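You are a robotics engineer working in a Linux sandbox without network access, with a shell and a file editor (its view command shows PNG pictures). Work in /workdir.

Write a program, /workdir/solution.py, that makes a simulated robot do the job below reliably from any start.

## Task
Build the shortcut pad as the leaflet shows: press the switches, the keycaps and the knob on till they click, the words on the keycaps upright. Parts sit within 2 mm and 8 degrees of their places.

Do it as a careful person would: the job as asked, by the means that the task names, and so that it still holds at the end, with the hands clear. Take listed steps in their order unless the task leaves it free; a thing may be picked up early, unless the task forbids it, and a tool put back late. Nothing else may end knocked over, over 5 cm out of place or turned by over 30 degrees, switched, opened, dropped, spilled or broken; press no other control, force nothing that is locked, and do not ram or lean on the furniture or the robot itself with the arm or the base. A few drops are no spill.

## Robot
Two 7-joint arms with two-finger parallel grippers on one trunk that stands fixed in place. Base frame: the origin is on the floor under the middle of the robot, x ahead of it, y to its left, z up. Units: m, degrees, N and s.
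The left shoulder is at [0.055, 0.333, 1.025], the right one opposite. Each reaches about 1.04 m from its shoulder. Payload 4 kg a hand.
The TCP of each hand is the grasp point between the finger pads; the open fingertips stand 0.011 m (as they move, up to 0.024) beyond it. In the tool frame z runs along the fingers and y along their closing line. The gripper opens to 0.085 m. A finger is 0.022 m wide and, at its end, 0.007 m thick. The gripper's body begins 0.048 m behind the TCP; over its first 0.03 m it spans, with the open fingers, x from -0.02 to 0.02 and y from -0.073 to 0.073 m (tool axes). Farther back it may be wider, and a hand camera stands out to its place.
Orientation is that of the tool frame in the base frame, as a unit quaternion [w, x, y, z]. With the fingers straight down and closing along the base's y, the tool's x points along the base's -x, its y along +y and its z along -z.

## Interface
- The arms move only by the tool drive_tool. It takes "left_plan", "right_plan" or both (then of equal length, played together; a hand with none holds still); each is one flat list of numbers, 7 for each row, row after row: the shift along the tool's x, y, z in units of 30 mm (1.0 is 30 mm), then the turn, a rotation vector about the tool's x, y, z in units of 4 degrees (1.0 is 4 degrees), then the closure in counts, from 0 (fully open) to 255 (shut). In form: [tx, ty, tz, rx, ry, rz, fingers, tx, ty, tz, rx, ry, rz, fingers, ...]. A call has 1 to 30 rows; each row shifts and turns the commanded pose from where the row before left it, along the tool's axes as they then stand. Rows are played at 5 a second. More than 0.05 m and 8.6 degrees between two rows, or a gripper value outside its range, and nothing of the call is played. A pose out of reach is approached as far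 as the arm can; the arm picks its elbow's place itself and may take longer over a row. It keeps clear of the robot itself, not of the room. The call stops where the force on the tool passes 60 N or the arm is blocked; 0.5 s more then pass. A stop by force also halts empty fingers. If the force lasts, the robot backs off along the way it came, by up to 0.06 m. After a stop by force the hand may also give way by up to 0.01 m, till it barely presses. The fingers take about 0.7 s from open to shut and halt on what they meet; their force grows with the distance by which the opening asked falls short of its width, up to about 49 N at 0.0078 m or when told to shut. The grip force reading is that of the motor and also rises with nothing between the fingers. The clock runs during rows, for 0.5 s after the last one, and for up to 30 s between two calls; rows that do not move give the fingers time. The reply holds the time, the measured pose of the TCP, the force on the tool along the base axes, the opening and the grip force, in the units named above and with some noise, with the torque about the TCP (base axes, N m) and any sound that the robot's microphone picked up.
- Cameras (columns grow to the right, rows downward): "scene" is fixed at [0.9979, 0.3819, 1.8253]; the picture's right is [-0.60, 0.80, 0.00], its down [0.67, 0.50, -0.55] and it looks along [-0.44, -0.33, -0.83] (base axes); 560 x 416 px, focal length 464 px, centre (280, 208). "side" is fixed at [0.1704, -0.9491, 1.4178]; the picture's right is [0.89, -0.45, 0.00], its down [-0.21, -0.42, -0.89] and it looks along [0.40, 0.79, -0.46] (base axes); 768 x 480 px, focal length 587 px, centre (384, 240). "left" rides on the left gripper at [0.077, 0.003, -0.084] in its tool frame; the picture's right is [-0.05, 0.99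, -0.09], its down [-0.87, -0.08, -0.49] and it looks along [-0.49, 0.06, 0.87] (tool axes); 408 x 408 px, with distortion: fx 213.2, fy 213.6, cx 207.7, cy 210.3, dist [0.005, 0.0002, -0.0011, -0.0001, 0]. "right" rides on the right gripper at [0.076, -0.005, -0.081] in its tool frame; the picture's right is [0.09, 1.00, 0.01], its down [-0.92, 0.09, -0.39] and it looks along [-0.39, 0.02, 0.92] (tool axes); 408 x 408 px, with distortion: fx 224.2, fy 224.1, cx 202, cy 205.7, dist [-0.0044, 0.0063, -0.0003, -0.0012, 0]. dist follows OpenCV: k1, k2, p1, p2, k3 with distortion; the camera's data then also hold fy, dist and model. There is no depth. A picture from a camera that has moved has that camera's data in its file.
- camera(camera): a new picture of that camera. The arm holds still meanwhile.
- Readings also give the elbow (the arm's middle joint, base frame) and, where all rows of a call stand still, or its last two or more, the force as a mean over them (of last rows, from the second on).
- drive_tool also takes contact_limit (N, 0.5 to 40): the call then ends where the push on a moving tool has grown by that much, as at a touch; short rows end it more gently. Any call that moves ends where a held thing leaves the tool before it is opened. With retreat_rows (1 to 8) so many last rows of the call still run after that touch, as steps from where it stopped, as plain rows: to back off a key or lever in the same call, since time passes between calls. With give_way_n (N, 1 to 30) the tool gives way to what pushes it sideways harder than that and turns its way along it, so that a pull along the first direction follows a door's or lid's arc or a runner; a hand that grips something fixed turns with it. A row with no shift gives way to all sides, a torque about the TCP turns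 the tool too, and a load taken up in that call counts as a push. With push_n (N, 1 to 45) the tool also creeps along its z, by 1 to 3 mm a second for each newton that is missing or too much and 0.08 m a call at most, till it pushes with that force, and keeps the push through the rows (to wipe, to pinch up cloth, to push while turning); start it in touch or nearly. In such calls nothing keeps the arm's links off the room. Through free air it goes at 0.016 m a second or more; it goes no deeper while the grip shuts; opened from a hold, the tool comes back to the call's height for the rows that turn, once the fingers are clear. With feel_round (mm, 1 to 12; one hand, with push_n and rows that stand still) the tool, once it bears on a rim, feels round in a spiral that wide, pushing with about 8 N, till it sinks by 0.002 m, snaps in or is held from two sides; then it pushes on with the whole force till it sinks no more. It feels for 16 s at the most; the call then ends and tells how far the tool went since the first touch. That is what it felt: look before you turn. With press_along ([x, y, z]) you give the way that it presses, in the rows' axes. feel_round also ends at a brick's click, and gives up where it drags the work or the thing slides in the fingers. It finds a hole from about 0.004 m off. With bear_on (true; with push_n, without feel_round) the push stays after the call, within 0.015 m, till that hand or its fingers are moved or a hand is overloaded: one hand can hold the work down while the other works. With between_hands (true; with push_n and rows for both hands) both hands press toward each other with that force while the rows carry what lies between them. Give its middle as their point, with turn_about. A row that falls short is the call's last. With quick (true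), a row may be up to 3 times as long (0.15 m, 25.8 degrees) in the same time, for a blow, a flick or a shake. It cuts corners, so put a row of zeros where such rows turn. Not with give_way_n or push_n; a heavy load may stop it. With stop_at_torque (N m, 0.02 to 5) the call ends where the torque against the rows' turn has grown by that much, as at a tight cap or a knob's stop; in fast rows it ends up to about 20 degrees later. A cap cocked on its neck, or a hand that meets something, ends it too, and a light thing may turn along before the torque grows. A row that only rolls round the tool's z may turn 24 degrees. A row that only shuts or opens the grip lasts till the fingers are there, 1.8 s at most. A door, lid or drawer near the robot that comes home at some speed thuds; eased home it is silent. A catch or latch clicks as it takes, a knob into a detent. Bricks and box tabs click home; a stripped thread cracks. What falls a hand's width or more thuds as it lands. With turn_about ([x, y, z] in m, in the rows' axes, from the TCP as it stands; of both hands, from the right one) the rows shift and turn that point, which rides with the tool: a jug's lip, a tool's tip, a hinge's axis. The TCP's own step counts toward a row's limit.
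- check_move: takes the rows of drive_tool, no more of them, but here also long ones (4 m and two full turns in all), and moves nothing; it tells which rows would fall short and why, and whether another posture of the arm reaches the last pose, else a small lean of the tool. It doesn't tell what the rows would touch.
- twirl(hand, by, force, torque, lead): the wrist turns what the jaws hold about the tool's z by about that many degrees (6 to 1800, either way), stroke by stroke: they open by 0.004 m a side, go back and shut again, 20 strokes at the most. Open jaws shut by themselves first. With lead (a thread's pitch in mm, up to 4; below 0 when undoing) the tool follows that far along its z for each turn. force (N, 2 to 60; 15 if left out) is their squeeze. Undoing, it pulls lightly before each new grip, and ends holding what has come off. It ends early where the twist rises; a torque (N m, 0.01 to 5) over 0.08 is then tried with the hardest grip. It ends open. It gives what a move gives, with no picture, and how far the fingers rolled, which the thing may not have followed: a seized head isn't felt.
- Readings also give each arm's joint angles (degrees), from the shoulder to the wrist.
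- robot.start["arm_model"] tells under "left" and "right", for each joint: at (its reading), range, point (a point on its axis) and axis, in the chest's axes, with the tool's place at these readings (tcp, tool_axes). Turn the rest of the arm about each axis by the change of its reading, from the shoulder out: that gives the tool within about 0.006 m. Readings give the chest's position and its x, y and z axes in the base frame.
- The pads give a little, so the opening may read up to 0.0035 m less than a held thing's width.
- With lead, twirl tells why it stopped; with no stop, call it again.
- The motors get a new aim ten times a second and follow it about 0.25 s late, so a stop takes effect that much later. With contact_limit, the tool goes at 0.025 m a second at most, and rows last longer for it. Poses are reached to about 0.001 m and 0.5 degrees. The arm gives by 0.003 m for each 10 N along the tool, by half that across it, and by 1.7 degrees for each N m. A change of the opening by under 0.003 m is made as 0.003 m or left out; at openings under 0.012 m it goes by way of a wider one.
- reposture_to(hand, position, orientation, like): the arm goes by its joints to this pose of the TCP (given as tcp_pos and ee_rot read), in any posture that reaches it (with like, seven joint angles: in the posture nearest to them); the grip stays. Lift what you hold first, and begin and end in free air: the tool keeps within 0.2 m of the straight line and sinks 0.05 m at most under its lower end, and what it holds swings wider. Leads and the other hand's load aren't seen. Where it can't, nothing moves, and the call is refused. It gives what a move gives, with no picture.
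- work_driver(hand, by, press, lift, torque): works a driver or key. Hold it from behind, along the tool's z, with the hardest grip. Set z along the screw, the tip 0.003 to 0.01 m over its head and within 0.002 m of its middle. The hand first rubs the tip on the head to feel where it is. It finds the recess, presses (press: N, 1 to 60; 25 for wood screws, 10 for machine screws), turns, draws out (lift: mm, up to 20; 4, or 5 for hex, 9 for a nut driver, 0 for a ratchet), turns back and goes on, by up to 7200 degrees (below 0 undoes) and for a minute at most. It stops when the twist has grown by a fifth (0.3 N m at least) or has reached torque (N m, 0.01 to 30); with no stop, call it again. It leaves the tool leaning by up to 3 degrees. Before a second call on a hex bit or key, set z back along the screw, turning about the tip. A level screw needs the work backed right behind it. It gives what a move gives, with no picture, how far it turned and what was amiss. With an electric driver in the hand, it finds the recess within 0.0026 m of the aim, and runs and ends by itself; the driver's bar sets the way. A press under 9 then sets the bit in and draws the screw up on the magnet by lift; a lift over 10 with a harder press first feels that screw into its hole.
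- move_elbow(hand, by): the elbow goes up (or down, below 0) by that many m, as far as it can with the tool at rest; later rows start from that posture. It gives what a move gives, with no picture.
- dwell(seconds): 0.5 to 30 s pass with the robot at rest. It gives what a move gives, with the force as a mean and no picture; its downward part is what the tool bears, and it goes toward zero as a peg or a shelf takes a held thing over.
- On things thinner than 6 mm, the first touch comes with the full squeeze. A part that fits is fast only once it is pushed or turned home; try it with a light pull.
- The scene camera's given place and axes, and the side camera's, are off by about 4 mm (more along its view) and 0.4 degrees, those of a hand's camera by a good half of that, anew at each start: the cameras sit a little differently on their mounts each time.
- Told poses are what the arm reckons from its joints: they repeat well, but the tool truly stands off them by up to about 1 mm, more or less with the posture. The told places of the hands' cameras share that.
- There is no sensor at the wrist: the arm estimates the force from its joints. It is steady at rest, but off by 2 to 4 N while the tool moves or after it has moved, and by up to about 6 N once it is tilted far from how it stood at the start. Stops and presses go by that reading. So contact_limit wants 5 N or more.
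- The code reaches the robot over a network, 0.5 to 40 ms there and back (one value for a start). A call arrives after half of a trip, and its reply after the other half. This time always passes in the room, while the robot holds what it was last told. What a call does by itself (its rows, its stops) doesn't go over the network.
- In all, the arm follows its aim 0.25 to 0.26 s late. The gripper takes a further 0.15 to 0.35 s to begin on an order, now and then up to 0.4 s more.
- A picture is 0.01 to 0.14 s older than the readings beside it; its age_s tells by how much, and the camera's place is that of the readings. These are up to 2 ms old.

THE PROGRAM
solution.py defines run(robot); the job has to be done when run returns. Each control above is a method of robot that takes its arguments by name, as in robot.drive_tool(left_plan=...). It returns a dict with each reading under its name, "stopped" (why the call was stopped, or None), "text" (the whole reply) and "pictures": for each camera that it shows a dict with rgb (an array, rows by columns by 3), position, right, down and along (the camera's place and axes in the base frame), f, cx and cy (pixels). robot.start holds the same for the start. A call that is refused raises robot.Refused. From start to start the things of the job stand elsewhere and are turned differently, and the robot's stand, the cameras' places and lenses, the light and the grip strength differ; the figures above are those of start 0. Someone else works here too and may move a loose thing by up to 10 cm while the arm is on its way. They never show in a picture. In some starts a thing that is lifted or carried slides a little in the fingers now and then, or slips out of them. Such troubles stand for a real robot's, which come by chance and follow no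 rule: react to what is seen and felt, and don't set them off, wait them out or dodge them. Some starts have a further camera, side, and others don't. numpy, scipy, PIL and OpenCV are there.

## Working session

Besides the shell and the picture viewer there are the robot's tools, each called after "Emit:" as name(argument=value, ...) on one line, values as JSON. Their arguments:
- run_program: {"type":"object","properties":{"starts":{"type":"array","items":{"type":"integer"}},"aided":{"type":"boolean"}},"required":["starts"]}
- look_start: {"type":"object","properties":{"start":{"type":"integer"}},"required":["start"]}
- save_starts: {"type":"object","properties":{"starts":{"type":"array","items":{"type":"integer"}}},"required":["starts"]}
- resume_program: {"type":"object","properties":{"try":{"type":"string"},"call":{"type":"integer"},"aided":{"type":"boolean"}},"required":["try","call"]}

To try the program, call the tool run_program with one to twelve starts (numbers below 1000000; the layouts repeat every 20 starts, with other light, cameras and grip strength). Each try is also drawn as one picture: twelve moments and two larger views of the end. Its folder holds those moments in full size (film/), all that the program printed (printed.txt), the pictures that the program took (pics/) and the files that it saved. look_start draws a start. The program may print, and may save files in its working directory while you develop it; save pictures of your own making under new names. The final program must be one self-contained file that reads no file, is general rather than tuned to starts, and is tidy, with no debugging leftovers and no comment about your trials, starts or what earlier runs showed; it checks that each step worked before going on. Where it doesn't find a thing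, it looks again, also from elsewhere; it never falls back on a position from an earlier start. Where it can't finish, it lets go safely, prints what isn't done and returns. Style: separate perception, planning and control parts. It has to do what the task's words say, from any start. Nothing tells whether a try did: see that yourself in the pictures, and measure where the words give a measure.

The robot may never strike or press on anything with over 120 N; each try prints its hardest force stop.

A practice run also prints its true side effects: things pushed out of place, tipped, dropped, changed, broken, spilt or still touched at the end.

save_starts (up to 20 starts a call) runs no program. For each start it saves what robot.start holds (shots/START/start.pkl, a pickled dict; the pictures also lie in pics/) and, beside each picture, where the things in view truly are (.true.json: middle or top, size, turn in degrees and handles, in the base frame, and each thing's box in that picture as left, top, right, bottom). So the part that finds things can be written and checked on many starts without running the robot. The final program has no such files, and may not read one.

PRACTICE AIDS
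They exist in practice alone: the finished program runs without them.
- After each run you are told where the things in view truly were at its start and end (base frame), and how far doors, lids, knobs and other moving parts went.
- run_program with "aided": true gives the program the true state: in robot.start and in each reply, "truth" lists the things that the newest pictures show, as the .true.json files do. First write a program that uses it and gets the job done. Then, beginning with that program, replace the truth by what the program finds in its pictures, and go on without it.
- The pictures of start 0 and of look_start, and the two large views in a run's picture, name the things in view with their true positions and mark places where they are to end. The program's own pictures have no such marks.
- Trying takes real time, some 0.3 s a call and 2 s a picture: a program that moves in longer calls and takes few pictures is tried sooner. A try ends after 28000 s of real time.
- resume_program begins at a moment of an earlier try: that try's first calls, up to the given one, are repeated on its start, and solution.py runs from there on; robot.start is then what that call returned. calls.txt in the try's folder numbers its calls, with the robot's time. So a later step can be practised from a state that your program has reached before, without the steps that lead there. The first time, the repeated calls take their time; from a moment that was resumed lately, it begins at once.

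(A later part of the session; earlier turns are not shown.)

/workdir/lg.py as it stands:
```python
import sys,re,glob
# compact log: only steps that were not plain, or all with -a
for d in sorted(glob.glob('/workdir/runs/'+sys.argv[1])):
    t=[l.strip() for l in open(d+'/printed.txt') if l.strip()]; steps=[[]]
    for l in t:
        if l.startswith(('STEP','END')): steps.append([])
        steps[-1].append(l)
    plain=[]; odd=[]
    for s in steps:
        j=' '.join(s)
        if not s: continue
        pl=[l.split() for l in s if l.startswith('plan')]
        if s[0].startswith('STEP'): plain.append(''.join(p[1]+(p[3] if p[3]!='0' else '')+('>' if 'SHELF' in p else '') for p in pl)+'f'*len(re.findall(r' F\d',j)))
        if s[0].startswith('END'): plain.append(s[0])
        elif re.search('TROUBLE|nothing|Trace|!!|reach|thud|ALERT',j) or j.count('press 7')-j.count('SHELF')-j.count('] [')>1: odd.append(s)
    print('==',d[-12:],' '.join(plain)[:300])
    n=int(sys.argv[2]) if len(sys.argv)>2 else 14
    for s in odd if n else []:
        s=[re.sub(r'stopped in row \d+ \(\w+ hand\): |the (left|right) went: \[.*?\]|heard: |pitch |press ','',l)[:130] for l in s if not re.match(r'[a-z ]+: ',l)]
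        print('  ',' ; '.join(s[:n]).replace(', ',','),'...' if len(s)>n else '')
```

```bash
cd /workdir && wc -l src/*.py dbg.py dev.py lg.py && cat src/10_base.py src/20_kit.py src/30_view.py
```

```text
   96 src/10_base.py
   48 src/20_kit.py
  137 src/30_view.py
  120 src/35_case.py
  177 src/40_parts.py
  159 src/50_plan.py
  106 src/60_arm.py
  166 src/70_job.py
  233 src/80_build.py
   48 dbg.py
   24 dev.py
   20 lg.py
 1334 total
"""Builds the shortcut pad: six switches, six keycaps and the knob, each pressed on till it clicks."""
import copy
import itertools
from dataclasses import dataclass, replace

import cv2
import numpy as np
from scipy.ndimage import gaussian_filter1d, maximum_filter
from scipy.optimize import least_squares
from scipy.spatial.transform import Rotation

# ------------------------------------------------------------------------------------ geometry

MM = 1e-3
UP = np.array([0.0, 0.0, 1.0])
QUARTERS = (0, 90, 180, 270)


class Trouble(Exception):
    """A step did not work."""


def spin(degrees):
    """Rotation about the vertical."""
    c, s = np.cos(np.radians(degrees)), np.sin(np.radians(degrees))
    return np.array([[c, -s, 0.0], [s, c, 0.0], [0.0, 0.0, 1.0]])


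def fingertip(opening):
    """How far the fingertips stand beyond the TCP."""
    return 0.0246 - 0.0136 * (max(opening, 0.0) / 0.085) ** 2.7


def wrap(angle, period=360.0):
    return (angle + period / 2) % period - period / 2


def heading(vector):
    return float(np.degrees(np.arctan2(vector[1], vector[0])))


def flat(vector):
    """Length of vectors as seen from above."""
    vector = np.asarray(vector)
    return np.hypot(vector[..., 0], vector[..., 1])


def at_height(point, z):
    return np.array([point[0], point[1], z])


def ramp(value, zero, one):
    return np.clip((value - zero) / (one - zero), 0.0, 1.0)


@dataclass
class Pose:
    """An upright frame: its origin and its turn about the vertical, in degrees."""
    pos: np.ndarray
    yaw: float = 0.0

    def world(self, points):
        return np.asarray(points, float) @ spin(self.yaw).T + self.pos

    def local(self, points):
        return (np.asarray(points, float) - self.pos) @ spin(self.yaw)

    def moved(self, x=0.0, y=0.0, z=0.0, yaw=0.0):
        return Pose(self.world([x, y, z]), self.yaw + yaw)



@dataclass
class Hand:
    """A pose of a hand with its fingers down: the TCP, the yaw, and a pitch that lifts the camera."""
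    pos: np.ndarray
    yaw: float
    pitch: float = 0.0

    @property
    def axes(self):
        c, s = np.cos(np.radians(self.pitch)), np.sin(np.radians(self.pitch))
        return spin(self.yaw) @ np.array([[-c, 0.0, -s], [0.0, 1.0, 0.0], [s, 0.0, -c]])

    def world(self, points):
        return np.asarray(points, float) @ self.axes.T + self.pos

    def shifted(self, by):
        return replace(self, pos=self.pos + by)

    def at(self, z):
        return replace(self, pos=at_height(self.pos, z))

    def bringing(self, point, to):
        """The hand shifted so that a point of its tool frame comes to a place."""
        return self.shifted(to - self.world(point))
# --------------------------------------------------------------------- the kit and its leaflet

CASE_SIZE = np.array([175.7, 93.7]) * MM
CASE_HEIGHT = 20 * MM
TRAY_FLOOR = 4.5 * MM
RIM_HEIGHT = 10 * MM
RIM_WIDTH = 3 * MM

# Places on the case's plate, whose x runs toward the knob and whose y toward the back row.
SOCKETS = [(x * MM, y * MM) for y in (18.4, -18.4) for x in (-59.75, -22.9, 13.95)]
SHAFT = (61 * MM, 0.0)
BARE_PLATE = (40 * MM, 0.0)
SHELF = (56 * MM, 32 * MM)


@dataclass(frozen=True)
class Shape:
    """A part's size; the heights of its top face, its upright sides and the gripping fingertips;
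    and those of its foot over the plate as it perches on its seat, has entered it and is home."""
    width: float
    height: float
    face: float
    side: float
    grip: float
    perched: float
    entered: float
    home: float


SWITCH = Shape(*np.array([15.0, 16.5, 11.7, 10.0, 7.2, 0.0, -3.9, -5.0]) * MM)
KEYCAP = Shape(*np.array([19.6, 11.0, 11.0, 11.0, 3.0, 12.1, 9.5, 8.0]) * MM)
KNOB = Shape(*np.array([26.5, 17.0, 17.0, 17.0, 5.0, 12.5, 4.0, 3.0]) * MM)


@dataclass(frozen=True)
class Kind:
    name: str
    shape: Shape
    hue: float = None
    word: str = None


STEPS = [(Kind("switch", SWITCH), place) for place in SOCKETS] + list(zip(
    [Kind("blue keycap", KEYCAP, 215, "COPY"), Kind("green keycap", KEYCAP, 125, "PASTE"),
     Kind("yellow keycap", KEYCAP, 46, "UNDO"), Kind("white keycap", KEYCAP, None, "PLAY"),
     Kind("red keycap", KEYCAP, 356, "MUTE"), Kind("purple keycap", KEYCAP, 278, "SAVE"),
     Kind("knob", KNOB)], SOCKETS + [SHAFT]))

# ---------------------------------------------------------------------------------- perception

class View:
    """A picture from a hand's camera, with what of it the gripper leaves free."""

    def __init__(self, picture, tcp, hand_axes, opening, holding, mount):
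        self.rgb = picture["rgb"].astype(np.float32)
        self.told_axes = np.array([picture["right"], picture["down"], picture["along"]], float).T
        self.told_pos = np.array(picture["position"], float)
        self.hand_axes = hand_axes
        self.focal = np.array([picture["f"], picture.get("fy", picture["f"])], float)
        self.centre = np.array([picture["cx"], picture["cy"]], float) - 0.5
        self.dist = np.array(picture.get("dist", np.zeros(5)), float)
        self._mount(mount)
        free = np.zeros(self.rgb.shape[:2], np.uint8)
        free[1:-1, 1:-1] = 1
        for solid in gripper_solids(opening, holding):
            corners = self.project(solid @ hand_axes.T + tcp)
            cv2.fillConvexPoly(free, cv2.convexHull(corners.round().astype(np.int32)), 0)
        self.room = cv2.distanceTransform(free, cv2.DIST_L2, 3)

    def _mount(self, mount):
        self.pos = self.told_pos + self.hand_axes @ mount[:3] * MM
        self.axes = self.told_axes @ Rotation.from_rotvec(mount[3:], degrees=True).as_matrix()

    def remounted(self, mount):
        """The same picture, its camera off its told place by mount (mm, then degrees)."""
        view = copy.copy(self)
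        view._mount(mount)
        return view

    def project(self, points):
        p = (np.asarray(points, float) - self.pos) @ self.axes
        depth = np.maximum(p[..., 2], 1e-3)
        x, y = np.clip(p[..., 0] / depth, -3, 3), np.clip(p[..., 1] / depth, -3, 3)
        k1, k2, p1, p2, k3 = self.dist
        r2 = np.minimum(x * x + y * y, 2.5)
        gain = 1 + r2 * (k1 + r2 * (k2 + r2 * k3))
        u = x * gain + 2 * p1 * x * y + p2 * (r2 + 2 * x * x)
        v = y * gain + p1 * (r2 + 2 * y * y) + 2 * p2 * x * y
        return np.stack([u, v], -1) * self.focal + self.centre

    def shows(self, pixels, margin=1):
        """Whether pixels lie that far inside the picture and clear of the gripper."""
        return self.sample(pixels, self.room) > margin

    def sample(self, pixels, image=None):
        image = self.rgb if image is None else image
        grid = pixels.reshape(len(pixels), -1, 2).astype(np.float32)
        values = cv2.remap(image, grid[..., 0], grid[..., 1], cv2.INTER_CUBIC,
                           borderMode=cv2.BORDER_REPLICATE)
        return values.reshape(pixels.shape[:-1] + image.shape[2:])


class Plan:
    """A level plane of a view as seen from above; columns run along the frame's x, rows along y."""

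    def __init__(self, view, frame, size, step):
        self.step = step
        self.x, self.y = grid(size, step)
        self.points = frame.world(np.stack([self.x, self.y, np.zeros_like(self.x)], -1))
        pixels = view.project(self.points)
        self.rgb, self.seen = np.maximum(view.sample(pixels), 0), view.shows(pixels)

    def mean(self, values, kernel, least=0.5):
        """Mean of the seen values under a kernel at every point; what is too little seen fades."""
        kernel = (kernel / kernel.sum()).astype(np.float32)
        total, seen = (cv2.filter2D(v.astype(np.float32), -1, kernel, borderType=cv2.BORDER_CONSTANT)
                       for v in (values * self.seen, self.seen))
        return total / np.maximum(seen, least)

    def peaks(self, score, least, apart):
        """Indices of the highest places of a score, best first."""
        top = (score == maximum_filter(score, int(apart / self.step) | 1)) & (score > least)
        return sorted(zip(*np.nonzero(top)), key=lambda index: -score[index])


def grid(size, step):
    """Coordinates of an odd number of samples each way, centred on zero."""
    nx, ny = (int(side / step / 2) for side in size)
    return np.meshgrid(np.arange(-nx, nx + 1) * step, np.arange(-ny, ny + 1) * step)


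def gripper_solids(opening, holding):
    """Corners of convex solids round the fingers, their links and the palm, in the tool frame."""
    def solid(*sections):
        return np.array([[sign * half, y, z] for half, ys, z in sections
                         for y in ys for sign in (1, -1)])

    pad, tip = opening / 2, fingertip(opening)
    solids = [solid((0.022, (-0.075, 0.075), -0.047), (0.035, (-0.075, 0.075), -0.07))]
    for side in ([1, 1, 1], [1, -1, 1]):
        solids.append(side * solid((0.011, (pad, pad + 0.008), tip),
                                   (0.011, (pad, pad + 0.016), tip - 0.039)))
        solids.append(side * solid((0.016, (pad, pad + 0.025), tip - 0.038),
                                   (0.02, (pad / 2, 0.075), -0.06)))
    if holding:
        solids.append(solid((pad, (-pad, pad), 0.032), (pad, (-pad, pad), 0.012)))
    return solids


def tints(rgb):
    """Warmth (red over blue) and greenness (green over the mean of the two), as logarithms."""
    red, green, blue = np.moveaxis(np.log(rgb + 10.0), -1, 0)
    return red - blue, green - (red + blue) / 2


def outline(length, width, spacing, inset):
    """Points round a rectangle and the outward normal at each."""
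    points, normals = [], []
    for nx, ny in ((1, 0), (-1, 0), (0, 1), (0, -1)):
        half = (width if nx else length) / 2 - inset
        for t in np.linspace(-half, half, int(2 * half / spacing) + 1):
            points.append([nx * length / 2 + t * abs(ny), ny * width / 2 + t * abs(nx), 0.0])
            normals.append([nx, ny, 0.0])
    return np.array(points), np.array(normals)


def seek_edges(view, points, normals, reach, image=None, along=2):
    """The strongest edge within reach pixels across each of some level model edges.

    Gives its pixel, the direction across it and its strength, which is 0 where there is none."""
    pixels = view.project(points)
    tangent = view.project(points + np.cross(normals, UP) * MM) - pixels
    tangent /= np.linalg.norm(tangent, axis=1, keepdims=True) + 1e-9
    across = tangent[:, ::-1] * [1, -1]
    steps = np.arange(-reach - 2, reach + 2.01, 0.25)
    probes = (pixels[:, None, None] + steps[None, :, None, None] * across[:, None, None]
              + np.arange(-along, along + 1)[None, None, :, None] * tangent[:, None, None])
    profile = view.sample(probes, image).mean(2).reshape(len(points), len(steps), -1)
    slope = 4 * np.linalg.norm(gaussian_filter1d(profile, 2.5, axis=1, order=1), axis=2)
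    peak = slope[:, 8:-8].argmax(1) + 8
    before, best, after = (slope[np.arange(len(peak)), peak + k] for k in (-1, 0, 1))
    offset = steps[peak] + 0.125 * (before - after) / np.minimum(before - 2 * best + after, -1e-6)
    real = (best >= before) & (best >= after)
    return pixels + np.where(real, offset, 0)[:, None] * across, across, best * real
```

```bash
cd /workdir && cat src/40_parts.py
```

```text
def face_outline(shape, spacing):
    """Points round a part's top face and their outward normals."""
    if shape is not KNOB:
        return outline(shape.width, shape.width, spacing, 2.5 * MM)
    angles = np.arange(0, 2 * np.pi, 2 * spacing / shape.width)
    normals = np.stack([np.cos(angles), np.sin(angles), 0 * angles], 1)
    return normals * shape.width / 2, normals


def outline_likeness(plan, shape):
    """How well each point of a plan is ringed by the outline of a top face, and at what yaw."""
    by_y, by_x = np.gradient(cv2.GaussianBlur(np.log(plan.rgb + 20), (0, 0), 0.7 * MM / plan.step),
                             plan.step / MM, axis=(0, 1))
    slopes = np.array([np.linalg.norm(by_x * float(np.cos(angle)) + by_y * float(np.sin(angle)), axis=2)
                       for angle in np.radians(np.arange(0, 180, 10))])
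    edges = np.tanh(np.maximum(slopes - 1.5 * np.roll(slopes, 9, 0) - 0.005, 0) / 0.035)
    points, normals = face_outline(shape, 2.5 * MM)
    yaws, scores = np.arange(0, 1 if shape is KNOB else 90, 10), []
    for yaw in yaws:
        offsets = np.round(points @ spin(yaw).T / plan.step).astype(int)
        met = [np.roll(edges[round((heading(normal) + yaw) / 10) % 18], -offset[1::-1], (0, 1))
               for offset, normal in zip(offsets, normals)]
        sides = [side.mean(0) for side in np.array_split(np.array(met), 4)]
        scores.append(np.sqrt(np.mean(sides, 0) * np.min(sides, 0)))
    return np.max(scores, 0), yaws[np.argmax(scores, 0)]


def colour_likeness(plan, kind):
    """How much the colours round each point of a plan are those of a part."""
    radius = np.hypot(*grid((0.046, 0.046), plan.step)) / MM
    face, around = radius < 0.42 * kind.shape.width / MM, (radius > 17) & (radius < 22)
    hue, saturation, _ = cv2.split(cv2.cvtColor(plan.rgb + 5, cv2.COLOR_RGB2HSV))
    pale = ramp(saturation, 0.55, 0.3)
    if kind.shape is SWITCH:
        redness, housing = np.log((plan.rgb[..., 0] + 10) / (plan.rgb[..., 1] + 10)), face & (radius > 4.7)
        stem = plan.mean(redness, radius < 2.6) - plan.mean(redness, housing)
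        return ramp(stem, 0.1, 0.4) * ramp(plan.mean(pale, housing), 0.2, 0.7)
    if kind.hue is not None:
        alike = ramp(abs(wrap(hue - kind.hue)), 38, 16) * ramp(saturation, 0.12, 0.26)
        stands_out = plan.mean(alike * saturation, face) - plan.mean(alike * saturation, around)
        return ramp(plan.mean(alike, face), 0.2, 0.7) * ramp(stands_out, 0.02, 0.12)
    untinted = plan.mean(ramp(saturation, 0.4, 0.2), face)
    whiteness = np.log(plan.rgb.min(2) + 10)
    lighter = plan.mean(whiteness, face) - plan.mean(whiteness, around, 0.1)
    return untinted * (ramp(lighter, -0.8, -0.3) if kind.shape is KNOB else ramp(lighter, 0.0, 0.15))


def spot_parts(view, kind, centre, span, step=MM):
    """Scored poses of top faces of one kind in the level plane round centre, best first."""
    plan = Plan(view, Pose(centre), (span, span), step)
    ringed, yaw = outline_likeness(plan, kind.shape)
    score = cv2.GaussianBlur(ringed * colour_likeness(plan, kind) * plan.seen, (0, 0), 0.6 * MM / step)
    return [(score[i], Pose(plan.points[i], float(yaw[i]))) for i in plan.peaks(score, 0.35, 0.025)]


def agreed_places(sightings):
    """The places at which several views, each with its list of sightings, show a part; best first."""
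    voted, places = [], []
    for _, face in itertools.chain(*sightings):
        votes = sorted(max([score for score, other in seen if flat(other.pos - face.pos) < 5 * MM] + [0])
                       for seen in sightings)
        voted.append((sum(votes[-3:]) * (votes[-2] > 0), face.pos))
    for votes, pos in sorted(voted, key=lambda each: -each[0]):
        if votes and all(flat(pos - other) > 12 * MM for other in places):
            places.append(pos)
    return places


def fit_face(view, shape, face):
    """Fits a top face's outline to a view; gives its pose and the share of the outline that is met."""
    model, normals = face_outline(shape, MM)
    doubt = np.array([5.0, 5.0, 10.0, 0.3])

    def pose(change):
        return face.moved(*change[:2] * MM, yaw=change[2])

    def rim(change):
        return pose(change).world(model + normals * change[3] * MM)

    def misses(change):
        return ((view.project(rim(change)) - edges) * across).sum(1)[found]

    change = np.zeros(4)
    for reach in (5, 3, 2):
        points, outward = rim(change), normals @ spin(pose(change).yaw).T
        edges, across, strength = seek_edges(view, points, outward, reach, along=1)
        no_wall = ((view.pos - points) * outward).sum(1) < 0.03
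        found = no_wall & (strength > 3) & view.shows(edges, 2)
        change = least_squares(lambda c: np.r_[misses(c), 0.2 * c / doubt], change,
                               loss="cauchy", f_scale=reach / 5).x
    return pose(change), (abs(change[3]) < 1.0) * (abs(misses(change)) < 1.0).sum() / no_wall.sum()


def word_picture(word, plan):
    """A word as it is printed across a keycap, drawn on a plan's grid."""
    letters = []
    for letter in word:
        canvas = cv2.putText(np.zeros((140, 140), np.uint8), letter, (20, 115),
                             cv2.FONT_HERSHEY_SIMPLEX, 4, 255, 18)
        left, top, width, height = cv2.boundingRect(canvas)
        gap = 0 if letter in "AVYT" else 6
        letters.append(cv2.resize(canvas[top:top + height, left - gap:left + width + gap], (width + 2 * gap, 100)))
    strip = np.hstack(letters).astype(np.float32)
    columns = (plan.x / (14.5 * MM) + 0.5) * strip.shape[1]
    rows = (0.5 - plan.y / (14.5 * MM / len(word))) * strip.shape[0]
    drawn = cv2.remap(strip, columns.astype(np.float32), rows.astype(np.float32), cv2.INTER_LINEAR)
    return cv2.GaussianBlur(drawn, (0, 0), 0.35 * MM / plan.step)


def word_matches(view, kind, face):
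    """How well a keycap's word matches at each of the four quarter turns from the face's yaw."""
    def strokes(image):
        return image - cv2.GaussianBlur(image, (0, 0), 5)

    plan = Plan(view, face, (17.6 * MM, 17.6 * MM), 0.2 * MM)
    ink = strokes(plan.rgb.mean(2)) * (-1 if kind.word in ("UNDO", "PLAY") else 1)
    word = strokes(word_picture(kind.word, plan))[32:-32, 5:-5]
    return np.array([cv2.matchTemplate(np.rot90(ink, turns).copy(), word, cv2.TM_CCOEFF_NORMED).max()
                     for turns in range(4)])



def identify(view, kind, face):
    """The exact pose of a top face, turned so that its word is upright; None if it is something else."""
    face, support = fit_face(view, kind.shape, face)
    if not kind.word:
        return face if support > 0.6 else None
    matches = word_matches(view, kind, face)
    return face.moved(yaw=QUARTERS[matches.argmax()]) if matches.max() > 0.6 else None


def surrounding_tints(view, pos):
    """Warmth and greenness of the ground round a place."""
    plan = Plan(view, Pose(pos), (0.05, 0.05), MM)
    ring = abs(np.hypot(plan.x, plan.y) - 19 * MM) < 4 * MM
    return [np.median(tint[ring]) for tint in tints(plan.rgb)]


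class Surroundings:
    """How far each point round a part lies from whatever is not plain ground, such as a tray's rim."""

    def __init__(self, view, shape, foot):
        self.foot = foot
        self.plan = plan = Plan(view, foot.moved(z=RIM_HEIGHT), (0.1, 0.1), 0.5 * MM)
        (warmth, greenness), ground = tints(plan.rgb), surrounding_tints(view, foot.pos)
        lit = plan.rgb.max(2) > 0.65 * np.median(plan.rgb.max(2))
        tinted = np.hypot(warmth - ground[0], greenness - ground[1]) > 0.28
        other = plan.seen & (lit & tinted | (warmth > max(ground[0], 0) + 0.2))
        camera = foot.local(view.pos)
        for x, y in ((0, 0), camera[:2] * RIM_HEIGHT / camera[2]):
            other &= np.maximum(abs(plan.x - x), abs(plan.y - y)) > shape.width / 2 + 2 * MM
        other = cv2.morphologyEx(other.astype(np.uint8), cv2.MORPH_OPEN, np.ones((7, 7), np.uint8))
        self.distance = np.minimum(cv2.distanceTransform(1 - other, cv2.DIST_L2, 5), 100) * plan.step

    def room(self, points):
        middle = len(self.distance) // 2
        column, row = np.clip(np.round(self.foot.local(points)[:, :2] / self.plan.step), -middle, middle).T.astype(int)
        return self.distance[row + middle, column + middle] - RIM_WIDTH

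    def way_out(self):
        """The level direction in which there is most room."""
        ways = np.array([spin(yaw)[:, 0] for yaw in range(0, 360, 20)])
        return ways[self.room(self.foot.pos + 10 * MM * ways).argmax()]


def find_wall(views, wood, start):
    """The straight edge of a pale stand that lies ahead of the frame start; its x points into it."""
    x, _ = grid((0.05, 0.09), 2 * MM)
    edges = []
    for view, yaw in itertools.product(views, np.arange(-39, 40, 3)):
        plan = Plan(view, start.moved(yaw=yaw).moved(0.1), (0.2, 0.3), 2 * MM)
        cooler = wood - tints(plan.rgb)[0]
        stand = ramp(cooler, 0.1, 0.25) * ramp(cooler - wood, 0.5, 0.3)
        bench = ramp(abs(cooler), 0.25, 0.1)
        score = plan.mean(stand, (x > 0) * (1 + 3 * (x < 5 * MM)), 1) * plan.mean(bench, (x < 0) & (x > -7 * MM), 1)
        edges += [(score[i], Pose(plan.points[i], start.yaw + yaw)) for i in plan.peaks(score, 0.4, 0.1)[:1]]
    return max(edges, key=lambda edge: edge[0], default=(0, None))[1]
```

```bash
cd /workdir && cat src/80_build.py
```

```text
# Where the camera looks for parts: ahead of and beside the case's first place, and turned outward.
NEAR_STATIONS = [(0.05, 0.08, 0), (0.10, 0.15, 0), (0.03, 0.13, 35), (0.12, 0.11, 45)]
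FAR_STATIONS = [(0.13, 0.26, 15), (0.04, 0.26, 0)]


@dataclass
class Load:
    """A part in the fingers: its shape, its foot in the tool frame, and the grasp that took it."""
    shape: Shape
    foot: np.ndarray
    grasp: Hand


class Builder(Workplace):
    """Does the leaflet's steps."""

    def __init__(self, robot):
        super().__init__(robot)
        self.overviews, self.places, self.leads = [], {}, []
        self.filled = []

    # Finding parts

    def sightings(self, view, kind, centre, span, step):
        """The loose parts of a kind that a view shows, on the case or beside it."""
        found = []
        for floor, on_case in ((self.bench + TRAY_FLOOR, False), (self.case.pos[2], True)):
            if on_case and flat(centre - self.case.pos) > span / 2 + CASE_SIZE[0] / 2:
                continue
            spotted = spot_parts(view, kind, at_height(centre, floor + kind.shape.face), span, step)
            found += [each for each in spotted if self.on_case(each[1].pos) == on_case]
        return [(score, face) for score, face in found
                if all(flat(self.case.local(face.pos)[:2] - place) > 10 * MM for place in self.filled)]

    def list_places(self, kind):
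        if kind not in self.places:
            self.places[kind] = agreed_places([self.sightings(view, kind, view.pos, 0.55, MM)
                                               for view in self.overviews])[:7]
        return self.places[kind]

    def survey(self, arm, kind, widely):
        """Takes new overviews of an arm's side of the bench, and learns where the leaflet stands."""
        self.use(arm)
        self.rise(self.cruise)
        arm.open_to(0.0)
        side = arm.reach.sense
        stations = NEAR_STATIONS + FAR_STATIONS * bool(widely or arm.reach.wall)
        self.places = {}
        self.overviews = [self.look_at(self.middle + [ahead, side * beside, 0], 0.17, 180 - side * turn)
                          for ahead, beside, turn in stations]
        if arm.reach.wall is None and kind.shape is SWITCH and self.list_places(kind):
            outermost = max(self.places[kind], key=lambda pos: side * pos[1])
            wall = find_wall(self.overviews, arm.wood, Pose(at_height(outermost, self.bench), 90 * side))
            for each in self.arms:
                each.reach.wall = wall

    def floor_at(self, view, pos):
        """The height of what a part lies on: the plate, the bare bench or a tray."""
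        if self.on_case(pos):
            return self.case.pos[2]
        bare = surrounding_tints(view, at_height(pos, self.bench))[0] > self.arm.wood - 0.18
        return self.bench + (0.0 if bare else TRAY_FLOOR)

    def inspect(self, kind, pos):
        """The pose of the foot of a part near pos, with the view from above it; None if there is none."""
        shape = kind.shape
        for _ in range(3):
            view = self.look_at(pos, 0.06, heading(self.middle - [0.25, 0, 0] - pos))
            for _, face in sorted(self.sightings(view, kind, pos, 0.15, 0.5 * MM),
                                  key=lambda each: flat(each[1].pos - pos) / 0.1 - each[0]):
                floor = self.floor_at(view, face.pos)
                ray = face.pos - view.pos
                face.pos = view.pos + ray * (floor + shape.face - view.pos[2]) / ray[2]
                face = identify(view, kind, face)
                if face:
                    break
            else:
                return None
            if flat(face.pos - pos) < 12 * MM:
                return face.moved(z=-shape.face), view
            pos = face.pos
        return None

    def find_part(self, kind):
        """Looks where the part was last, then where the overviews show it, then along the bench."""
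        arms = self.arms if kind.shape is SWITCH else self.arms[::-1]
        for arm, widely in [(None, False)] + [(arm, widely) for widely in (False, True) for arm in arms]:
            if arm:
                self.survey(arm, kind, widely)
            while self.leads or self.list_places(kind):
                found = self.inspect(kind, (self.leads or self.places[kind]).pop(0))
                if found:
                    self.leads = [found[0].moved(z=kind.shape.face).pos]
                    return found
        raise Trouble(f"the {kind.name} is not to be found")

    # Handling parts

    def pick(self, shape, around, grasp):
        """Grips a part; if the fingers cannot get down beside it, draws it away from what is there."""
        arm, foot, corner = self.arm, around.foot.pos, low_corner(shape.width, grasp.pitch)
        self.rise(self.cruise)
        arm.open_to(shape.width + 2 * FINGER_GAP)
        self.travel(grasp.at(self.cruise))
        if arm.follow([grasp.shifted(0.5 * MM * UP)], contact_limit=TOUCH):
            arm.settle(corner, grasp.world(corner), (1.2, 1.2, 0.6 if shape is SWITCH else 1.2))
        arm.open_to(0.0)
        gripped = abs(arm.opening - shape.width) < 2.5 * MM
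        if gripped and arm.where(corner)[2] < foot[2] + shape.side - 1.5 * MM:
            arm.held = Load(shape, (foot - arm.pos) @ arm.axes * [1, 0, 1], grasp)
            return
        if arm.opening > 3 * MM:
            arm.follow([arm.aim.shifted(10 * MM * around.way_out())], contact_limit=TOUCH)
        self.let_go()
        raise Trouble("the fingers got no good grip")

    def over_case(self, place, height, turn):
        """The hand that holds its part upright, with the foot at a height over a place on the plate."""
        load = self.arm.held
        hand = replace(load.grasp, yaw=self.case.yaw + turn)
        return self.arm.reach.unwound(hand.bringing(load.foot, self.case.world([*place, height])))

    def let_go(self):
        self.arm.open_to(self.arm.opening + 4 * MM)
        self.rise(self.cruise)

    def put_down(self, hand):
        arm = self.arm
        self.travel(hand.at(self.cruise))
        arm.follow([hand.shifted(3 * MM * UP)], contact_limit=TOUCH)
        arm.press(TOUCH)
        self.leads = [arm.where(arm.held.foot) + arm.held.shape.face * UP]
        self.let_go()

    def insert(self, place, turn):
        """Feels the held part into its seat and presses it home; False if it does not go in."""
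        arm, load = self.arm, self.arm.held
        shape, snaps = load.shape, arm.snaps

        def height():
            return arm.where(load.foot)[2] - self.case.pos[2]

        def entered():
            return arm.snaps > snaps or height() < (shape.perched + shape.entered) / 2

        self.travel(self.over_case(place, shape.perched + 4 * MM, turn))
        arm.settle(load.foot, self.case.world([*place, 0]), (0.3, 0.3, np.inf))
        arm.press(TOUCH)
        if not entered():
            arm.press(10, feel_round=3)
        if not entered() or height() < shape.home - 4 * MM:
            return False
        self.press_till_click(snaps)
        top = arm.where(load.foot) + shape.height * UP
        self.let_go()
        if arm.snaps == snaps:
            tips = self.touch(top)
            self.press_till_click(snaps)
            if arm.snaps == snaps and arm.where(tips)[2] > self.case.pos[2] + shape.home + shape.height + 0.6 * MM:
                raise Trouble("the part did not click home")
        return True

    def press_till_click(self, snaps):
        for force in (20, 32, 43):
            if self.arm.snaps == snaps:
                self.arm.press(force)

    # The steps

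    def advance(self, kind, place, missed):
        """Carries a part once, toward its seat or into it; True if it is home."""
        def hindrance(grasp):
            again = sum(1.0 + 3 * (np.linalg.norm(grasp.pos - other.pos) < 3 * MM) for other in missed
                        if flat(grasp.pos - other.pos) < 0.03 and abs(wrap(grasp.yaw - other.yaw, 180)) < 20)
            return again + (0 if self.on_case(foot.pos) else 8 * crowding(around, kind.shape, grasp))

        self.use(self.arm)
        if self.arm.held:
            self.put_down(self.arm.held.grasp)
        foot, view = self.find_part(kind)
        around = Surroundings(view, kind.shape, foot)
        carry = plan_carry([arm.reach for arm in self.arms], self.arm.reach, kind, foot, self.case, place, hindrance)
        if carry.reach is not self.arm.reach:
            self.use(next(arm for arm in self.arms if arm.reach is carry.reach))
            return False
        missed.append(carry.grasp)
        self.pick(kind.shape, around, carry.grasp)
        missed.pop()
        goal = place if carry.to_seat else SHELF
        for _ in range(2):
            self.measure_case(carry.turn, [carry.grasp.pitch])
            there = self.over_case(goal, 0.0, carry.turn)
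            if self.arm.reach.spare(there) < 4 * MM or self.arm.reach.intrusion(there):
                break
            if not carry.to_seat:
                self.put_down(there)
                break
            if self.insert(place, carry.turn):
                return True
        return False

    def fit(self, kind, place):
        missed = []
        for _ in range(12):
            try:
                if self.advance(kind, place, missed):
                    self.filled.append(place)
                    self.leads = []
                    return
            except Trouble as trouble:
                print(f"{kind.name}: {trouble}")
                if self.arm and not self.arm.held:
                    self.leads.append(at_height(self.arm.pos, self.case.pos[2]))
        raise Trouble(f"the {kind.name} could not be fitted")

    def withdraw(self):
        if self.arm:
            if self.arm.held:
                self.put_down(self.arm.held.grasp)
            self.park(self.arm)


def run(robot):
    builder, steps = Builder(robot), list(STEPS)
    try:
        builder.discover_case()
        while steps:
            builder.fit(*steps[0])
            steps.pop(0)
    except (Trouble, robot.Refused) as trouble:
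        print(f"Stopped: {trouble}. Not fitted: {', '.join(kind.name for kind, _ in steps)}.")
    builder.withdraw()
```

```bash
cd /workdir && cat src/60_arm.py src/70_job.py
```

```text
# ------------------------------------------------------------------------------------- control

STILL = [0.0] * 6


class Arm:
    """One arm: it moves, presses, grips and takes pictures, and checks what it did."""

    def __init__(self, robot, side):
        self.robot, self.side, self.reply = robot, side, robot.start
        self.reach = Reach(side)
        self.counts, self.held, self.snaps = 0, None, 0
        self.mount, self.level, self.wood = np.zeros(6), 0.0, None
        self.aim = self.reach.turned(self.pos, 180 - self.reply[side + "_joint angles"][6])
        self.resync()

    @property
    def pos(self):
        """The TCP, less the height by which this arm's readings differ from the other's."""
        return np.array(self.reply[self.side + "_tcp_pos"], float) - self.level * UP

    @property
    def axes(self):
        w, x, y, z = self.reply[self.side + "_ee_rot"]
        return Rotation.from_quat([x, y, z, w]).as_matrix()

    @property
    def opening(self):
        return self.reply[self.side + "_opening"]

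    def where(self, point):
        """The measured place of a point of the tool frame."""
        return self.pos + self.axes @ point

    def resync(self):
        """Takes the measured pose as the commanded one, as the robot does after a stop."""
        yaw = self.aim.yaw + wrap(heading(self.axes[:, 1]) - 90 - self.aim.yaw)
        self.aim, self.aim_axes = Hand(self.pos, yaw, np.degrees(np.arcsin(self.axes[2, 0]))), self.axes

    def drive(self, rows, **options):
        """Plays rows; False if they were cut short."""
        for first in range(0, len(rows), 30):
            plan = [float(value) for row in rows[first:first + 30] for value in (*row, self.counts)]
            self.reply = self.robot.drive_tool(**{self.side + "_plan": plan}, **options)
            self.snaps += sum(line.startswith("heard") and ("snap" in line or "click" in line)
                              for line in self.reply["text"].splitlines())
            short = bool(self.reply["stopped"]) or "out of reach" in self.reply["text"]
            if short or "push_n" in options:
                self.resync()
            if self.held and ("left the tool" in str(self.reply["stopped"]) or self.opening < 5 * MM):
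                self.held = None
                raise Trouble("the part slipped out of the fingers")
            if short:
                return False
        return True

    def follow(self, hands, rest=1, **options):
        """Takes the hand through poses; False if it was stopped on the way."""
        rows = []
        for goal in hands:
            for hand in between(self.aim, goal, 0.048):
                twist = Rotation.from_matrix(self.aim_axes.T @ hand.axes).as_rotvec(degrees=True)
                twist *= min(1.0, 8.5 / (np.linalg.norm(twist) + 1e-9))
                rows.append([*(self.aim_axes.T @ (hand.pos - self.aim.pos) / 0.03), *(twist / 4)])
                self.aim, self.aim_axes = hand, self.aim_axes @ Rotation.from_rotvec(twist, degrees=True).as_matrix()
        return self.drive(rows + [STILL] * rest, **options)

    def go(self, hand, rest=1, bend=None):
        """A move through free air, on a way that bend may shift, with its arrival checked."""
        for _ in range(3):
            way = between(self.aim, hand, 0.025 if self.held else 0.042)
            if not self.follow(map(bend, way) if bend else way, rest) and self.reply["stopped"]:
                break
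            twist = np.degrees(Rotation.from_matrix(self.axes.T @ hand.axes).magnitude())
            if np.linalg.norm(self.pos - hand.pos) < 3 * MM and twist < 1.3:
                return
            self.drive([STILL] * 2)
            self.resync()
        raise Trouble(f"the {self.side} hand did not get to {np.round(hand.pos, 3)}")

    def settle(self, point, place, within):
        """Takes out the error that the last move left between a point of the tool frame and its place."""
        for _ in range(5):
            error = place - self.where(point)
            if np.linalg.norm(error / np.multiply(within, MM)) < 1:
                return
            self.follow([self.aim.shifted(0.7 * error * np.isfinite(within))], rest=0)

    def press(self, force, rows=5, **options):
        """Pushes straight down with a force."""
        self.drive([STILL] * rows, push_n=force, press_along=(-self.axes[2]).tolist(), **options)

    def open_to(self, opening):
        self.held = None
        counts = int(np.clip(round(255 * (1 - opening / 0.085)), 0, 255))
        if counts != self.counts:
            self.counts = counts
            self.drive([STILL] * 2)

    def view(self, picture):
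        picture = dict(picture, position=np.array(picture["position"]) - self.level * UP)
        return View(picture, self.pos, self.axes, self.opening, bool(self.held), self.mount)

    def look(self):
        return self.view(self.robot.camera(camera=self.side)["pictures"][self.side])

BENCH_BELOW_CHEST = 0.16
TOUCH = 7


class Workplace:
    """The bench with the case on it, worked at by one arm at a time while the other waits aside."""

    def __init__(self, robot):
        self.robot = robot
        self.arms = [Arm(robot, "right"), Arm(robot, "left")]
        self.arm = None
        self.case, self.scale, self.middle = None, 1.0, None

    @property
    def bench(self):
        return self.case.pos[2] - CASE_HEIGHT

    @property
    def cruise(self):
        """The TCP's height at which a held part clears the case, the parts and the trays."""
        return self.case.pos[2] + 0.06

    def on_case(self, pos):
        return bool((abs(self.case.local(pos)[:2]) < CASE_SIZE / 2).all())

    def glide(self, hand, **options):
        self.arm.go(self.arm.reach.nearest(hand), bend=self.arm.reach.nearest, **options)

    def rise(self, z):
        if self.arm.pos[2] < z - 3 * MM:
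            self.glide(self.arm.aim.at(z))

    def travel(self, hand):
        """Goes up, across and down to a pose."""
        self.rise(self.cruise)
        if hand.pos[2] < self.cruise - MM:
            self.glide(hand.at(self.cruise))
        self.glide(hand, rest=2)

    def porch(self, arm):
        """A high pose between the robot and the bench, by which an arm comes and goes."""
        own_side = arm.reach.shoulder[1]
        y = np.clip(self.middle[1], own_side - 0.4, own_side + 0.4)
        return arm.reach.turned(np.array([0.36, y, 1.16]), 180)

    def park(self, arm):
        rest = arm.reach.turned(np.array([0.33, 0.42 * arm.reach.sense, 1.2]), 180)
        if arm is self.arm:
            self.rise(self.cruise + 0.04)
            self.glide(self.porch(arm))
            self.arm = None
        else:
            arm.go(arm.reach.turned(np.array([rest.pos[0], arm.pos[1], rest.pos[2]]), 180))
        arm.go(rest)

    def bring(self, arm):
        if arm is not self.arm:
            if self.arm:
                self.park(self.arm)
            self.arm = arm
            arm.go(self.porch(arm))

    def use(self, arm):
        self.bring(arm)
        if arm.wood is None:
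            self.calibrate()

    def look_at(self, target, above, yaw, pitches=PITCHES):
        """A picture from over target, with the TCP that far above the case's plate."""
        self.travel(self.arm.reach.lookout(target, self.case.pos[2] + above, yaw, pitches))
        return self.arm.look()

    def look_at_case(self, turn, pitches=PITCHES, above=0.065):
        """A close picture of the plate's edges, with the hand turned by turn against the case."""
        ahead = spin(turn)[:, 0]
        target = self.case.world([0.03 * ahead[0], -0.028 * ahead[1], 0])
        return self.look_at(target, above, self.case.yaw + turn, pitches)

    def last_fit(self):
        return CaseFit(self.case, self.scale, self.arm.mount)

    def discover_case(self):
        """Finds the case from the hands' first pictures, or else from new ones along the bench."""
        plate = self.robot.start["chest position"][2] - BENCH_BELOW_CHEST + CASE_HEIGHT
        ahead = np.array([0.6, 0.0, plate])
        views = [arm.view(self.robot.start["pictures"][arm.side]) for arm in self.arms]
        for arm in self.arms:
            self.park(arm)
            arm.open_to(0.0)
        for y in (None, 0.0, 0.2, -0.2):
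            if y is not None:
                self.case, self.middle = Pose(ahead), ahead + [0, y, 0]
                self.bring(self.arms[y > 0])
                self.arm.go(self.arm.reach.turned(self.porch(self.arm).pos, WRIST_TURNS[0]))
                views = [self.arm.look()]
            guesses = [guess for view in views for guess in guess_case(view, ahead, (0.6, 1.0))]
            for _, guess in sorted(guesses, key=lambda guess: -guess[0])[:2]:
                self.case, self.middle = guess, guess.pos
                self.bring(self.arms[bool(guess.pos[1] > 0.05)])
                view = self.look_at(guess.pos + [0.07, 0, 0], 0.17, 180)
                fit = find_case(view, self.last_fit(), height=30.0, mount=3.0)
                if fit:
                    self.case = fit.pose
                    return
        raise Trouble("the case is not to be seen")

    def measure_case(self, turn=-90, pitches=PITCHES, **doubts):
        """Measures the case from close above it, and looks about from higher up if it has moved."""
        for dx, dy in ((0.07, 0), (0.16, 0), (-0.03, 0), (0.08, 0.08), (0.08, -0.08)):
            view = self.look_at_case(turn, pitches)
            fit = fit_case([view], self.last_fit(), **doubts)
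            if fit.support[0] > 0.8:
                self.case = fit.pose
                return view
            fit = find_case(self.look_at(self.case.pos + [dx, dy, 0], 0.17, 180), self.last_fit(), **doubts)
            if fit:
                self.case = fit.pose
            turn, pitches = -90, PITCHES
        raise Trouble("the case is not to be seen")

    def fingers_over(self, point, turns):
        """The easiest hand with its shut fingertips on a point, and the tips' place in the tool frame."""
        options = []
        for turn, pitch in itertools.product(turns, PITCHES):
            tips = low_corner(0.0, pitch) * [pitch != 0, 1, 1]
            hand = Hand(point, self.case.yaw + turn, pitch).bringing(tips, point)
            options.append((self.arm.reach.strain(hand) + abs(pitch) / 8, hand, tips))
        strain, hand, tips = min(options, key=lambda option: option[0])
        if strain == np.inf:
            raise Trouble(f"the {self.arm.side} hand cannot reach the case")
        return self.arm.reach.unwound(hand), tips

    def touch(self, point, turns=QUARTERS):
        """Sets the shut fingertips down on a point; gives their place in the tool frame."""
        hand, tips = self.fingers_over(point, turns)
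        self.rise(self.cruise)
        self.arm.open_to(0.0)
        self.travel(hand.at(self.cruise))
        self.arm.follow([hand.shifted(6 * MM * UP)], contact_limit=TOUCH)
        self.arm.press(TOUCH)
        return tips

    def calibrate(self):
        """Finds how the hand's camera sits, from views all round the case and a touch on it."""
        arm = self.arm
        first = all(other.wood is None for other in self.arms)
        self.case.yaw = self.case.yaw if not first else wrap(self.case.yaw + 90, 180) - 90
        views = [self.measure_case(height=10.0 * first, mount=3.0)]
        views += [self.look_at_case(turn, above=above) for turn, above in
                  ((0, 0.06), (90, 0.06), (180, 0.06), (-110, 0.12))]
        felt = arm.where(self.touch(self.case.world([*BARE_PLATE, 0]), (-90, 90)))[2]
        if abs(felt - self.case.pos[2]) > 9 * MM:
            raise Trouble("the case's plate was not felt where it was seen")
        views.append(self.look_at_case(-70))
        level = 0.0 if first else felt - self.case.pos[2]
        start = CaseFit(Pose(at_height(self.case.pos, felt), self.case.yaw), self.scale, arm.mount)
        fit = fit_case(views, start, shift=20.0, mount=3.0)
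        if min(fit.support[[0, -1]]) < 0.8:
            raise Trouble("the views of the case do not agree")
        self.case = fit.pose
        if first:
            self.case = keys_to_the_left([view.remounted(fit.mount) for view in views], self.case)
        self.case = self.case.moved(z=-level)
        arm.mount, arm.level = fit.mount, level
        arm.wood = bench_tone(Plan(views[-2], self.case, (0.24, 0.16), 3 * MM))[0]
```

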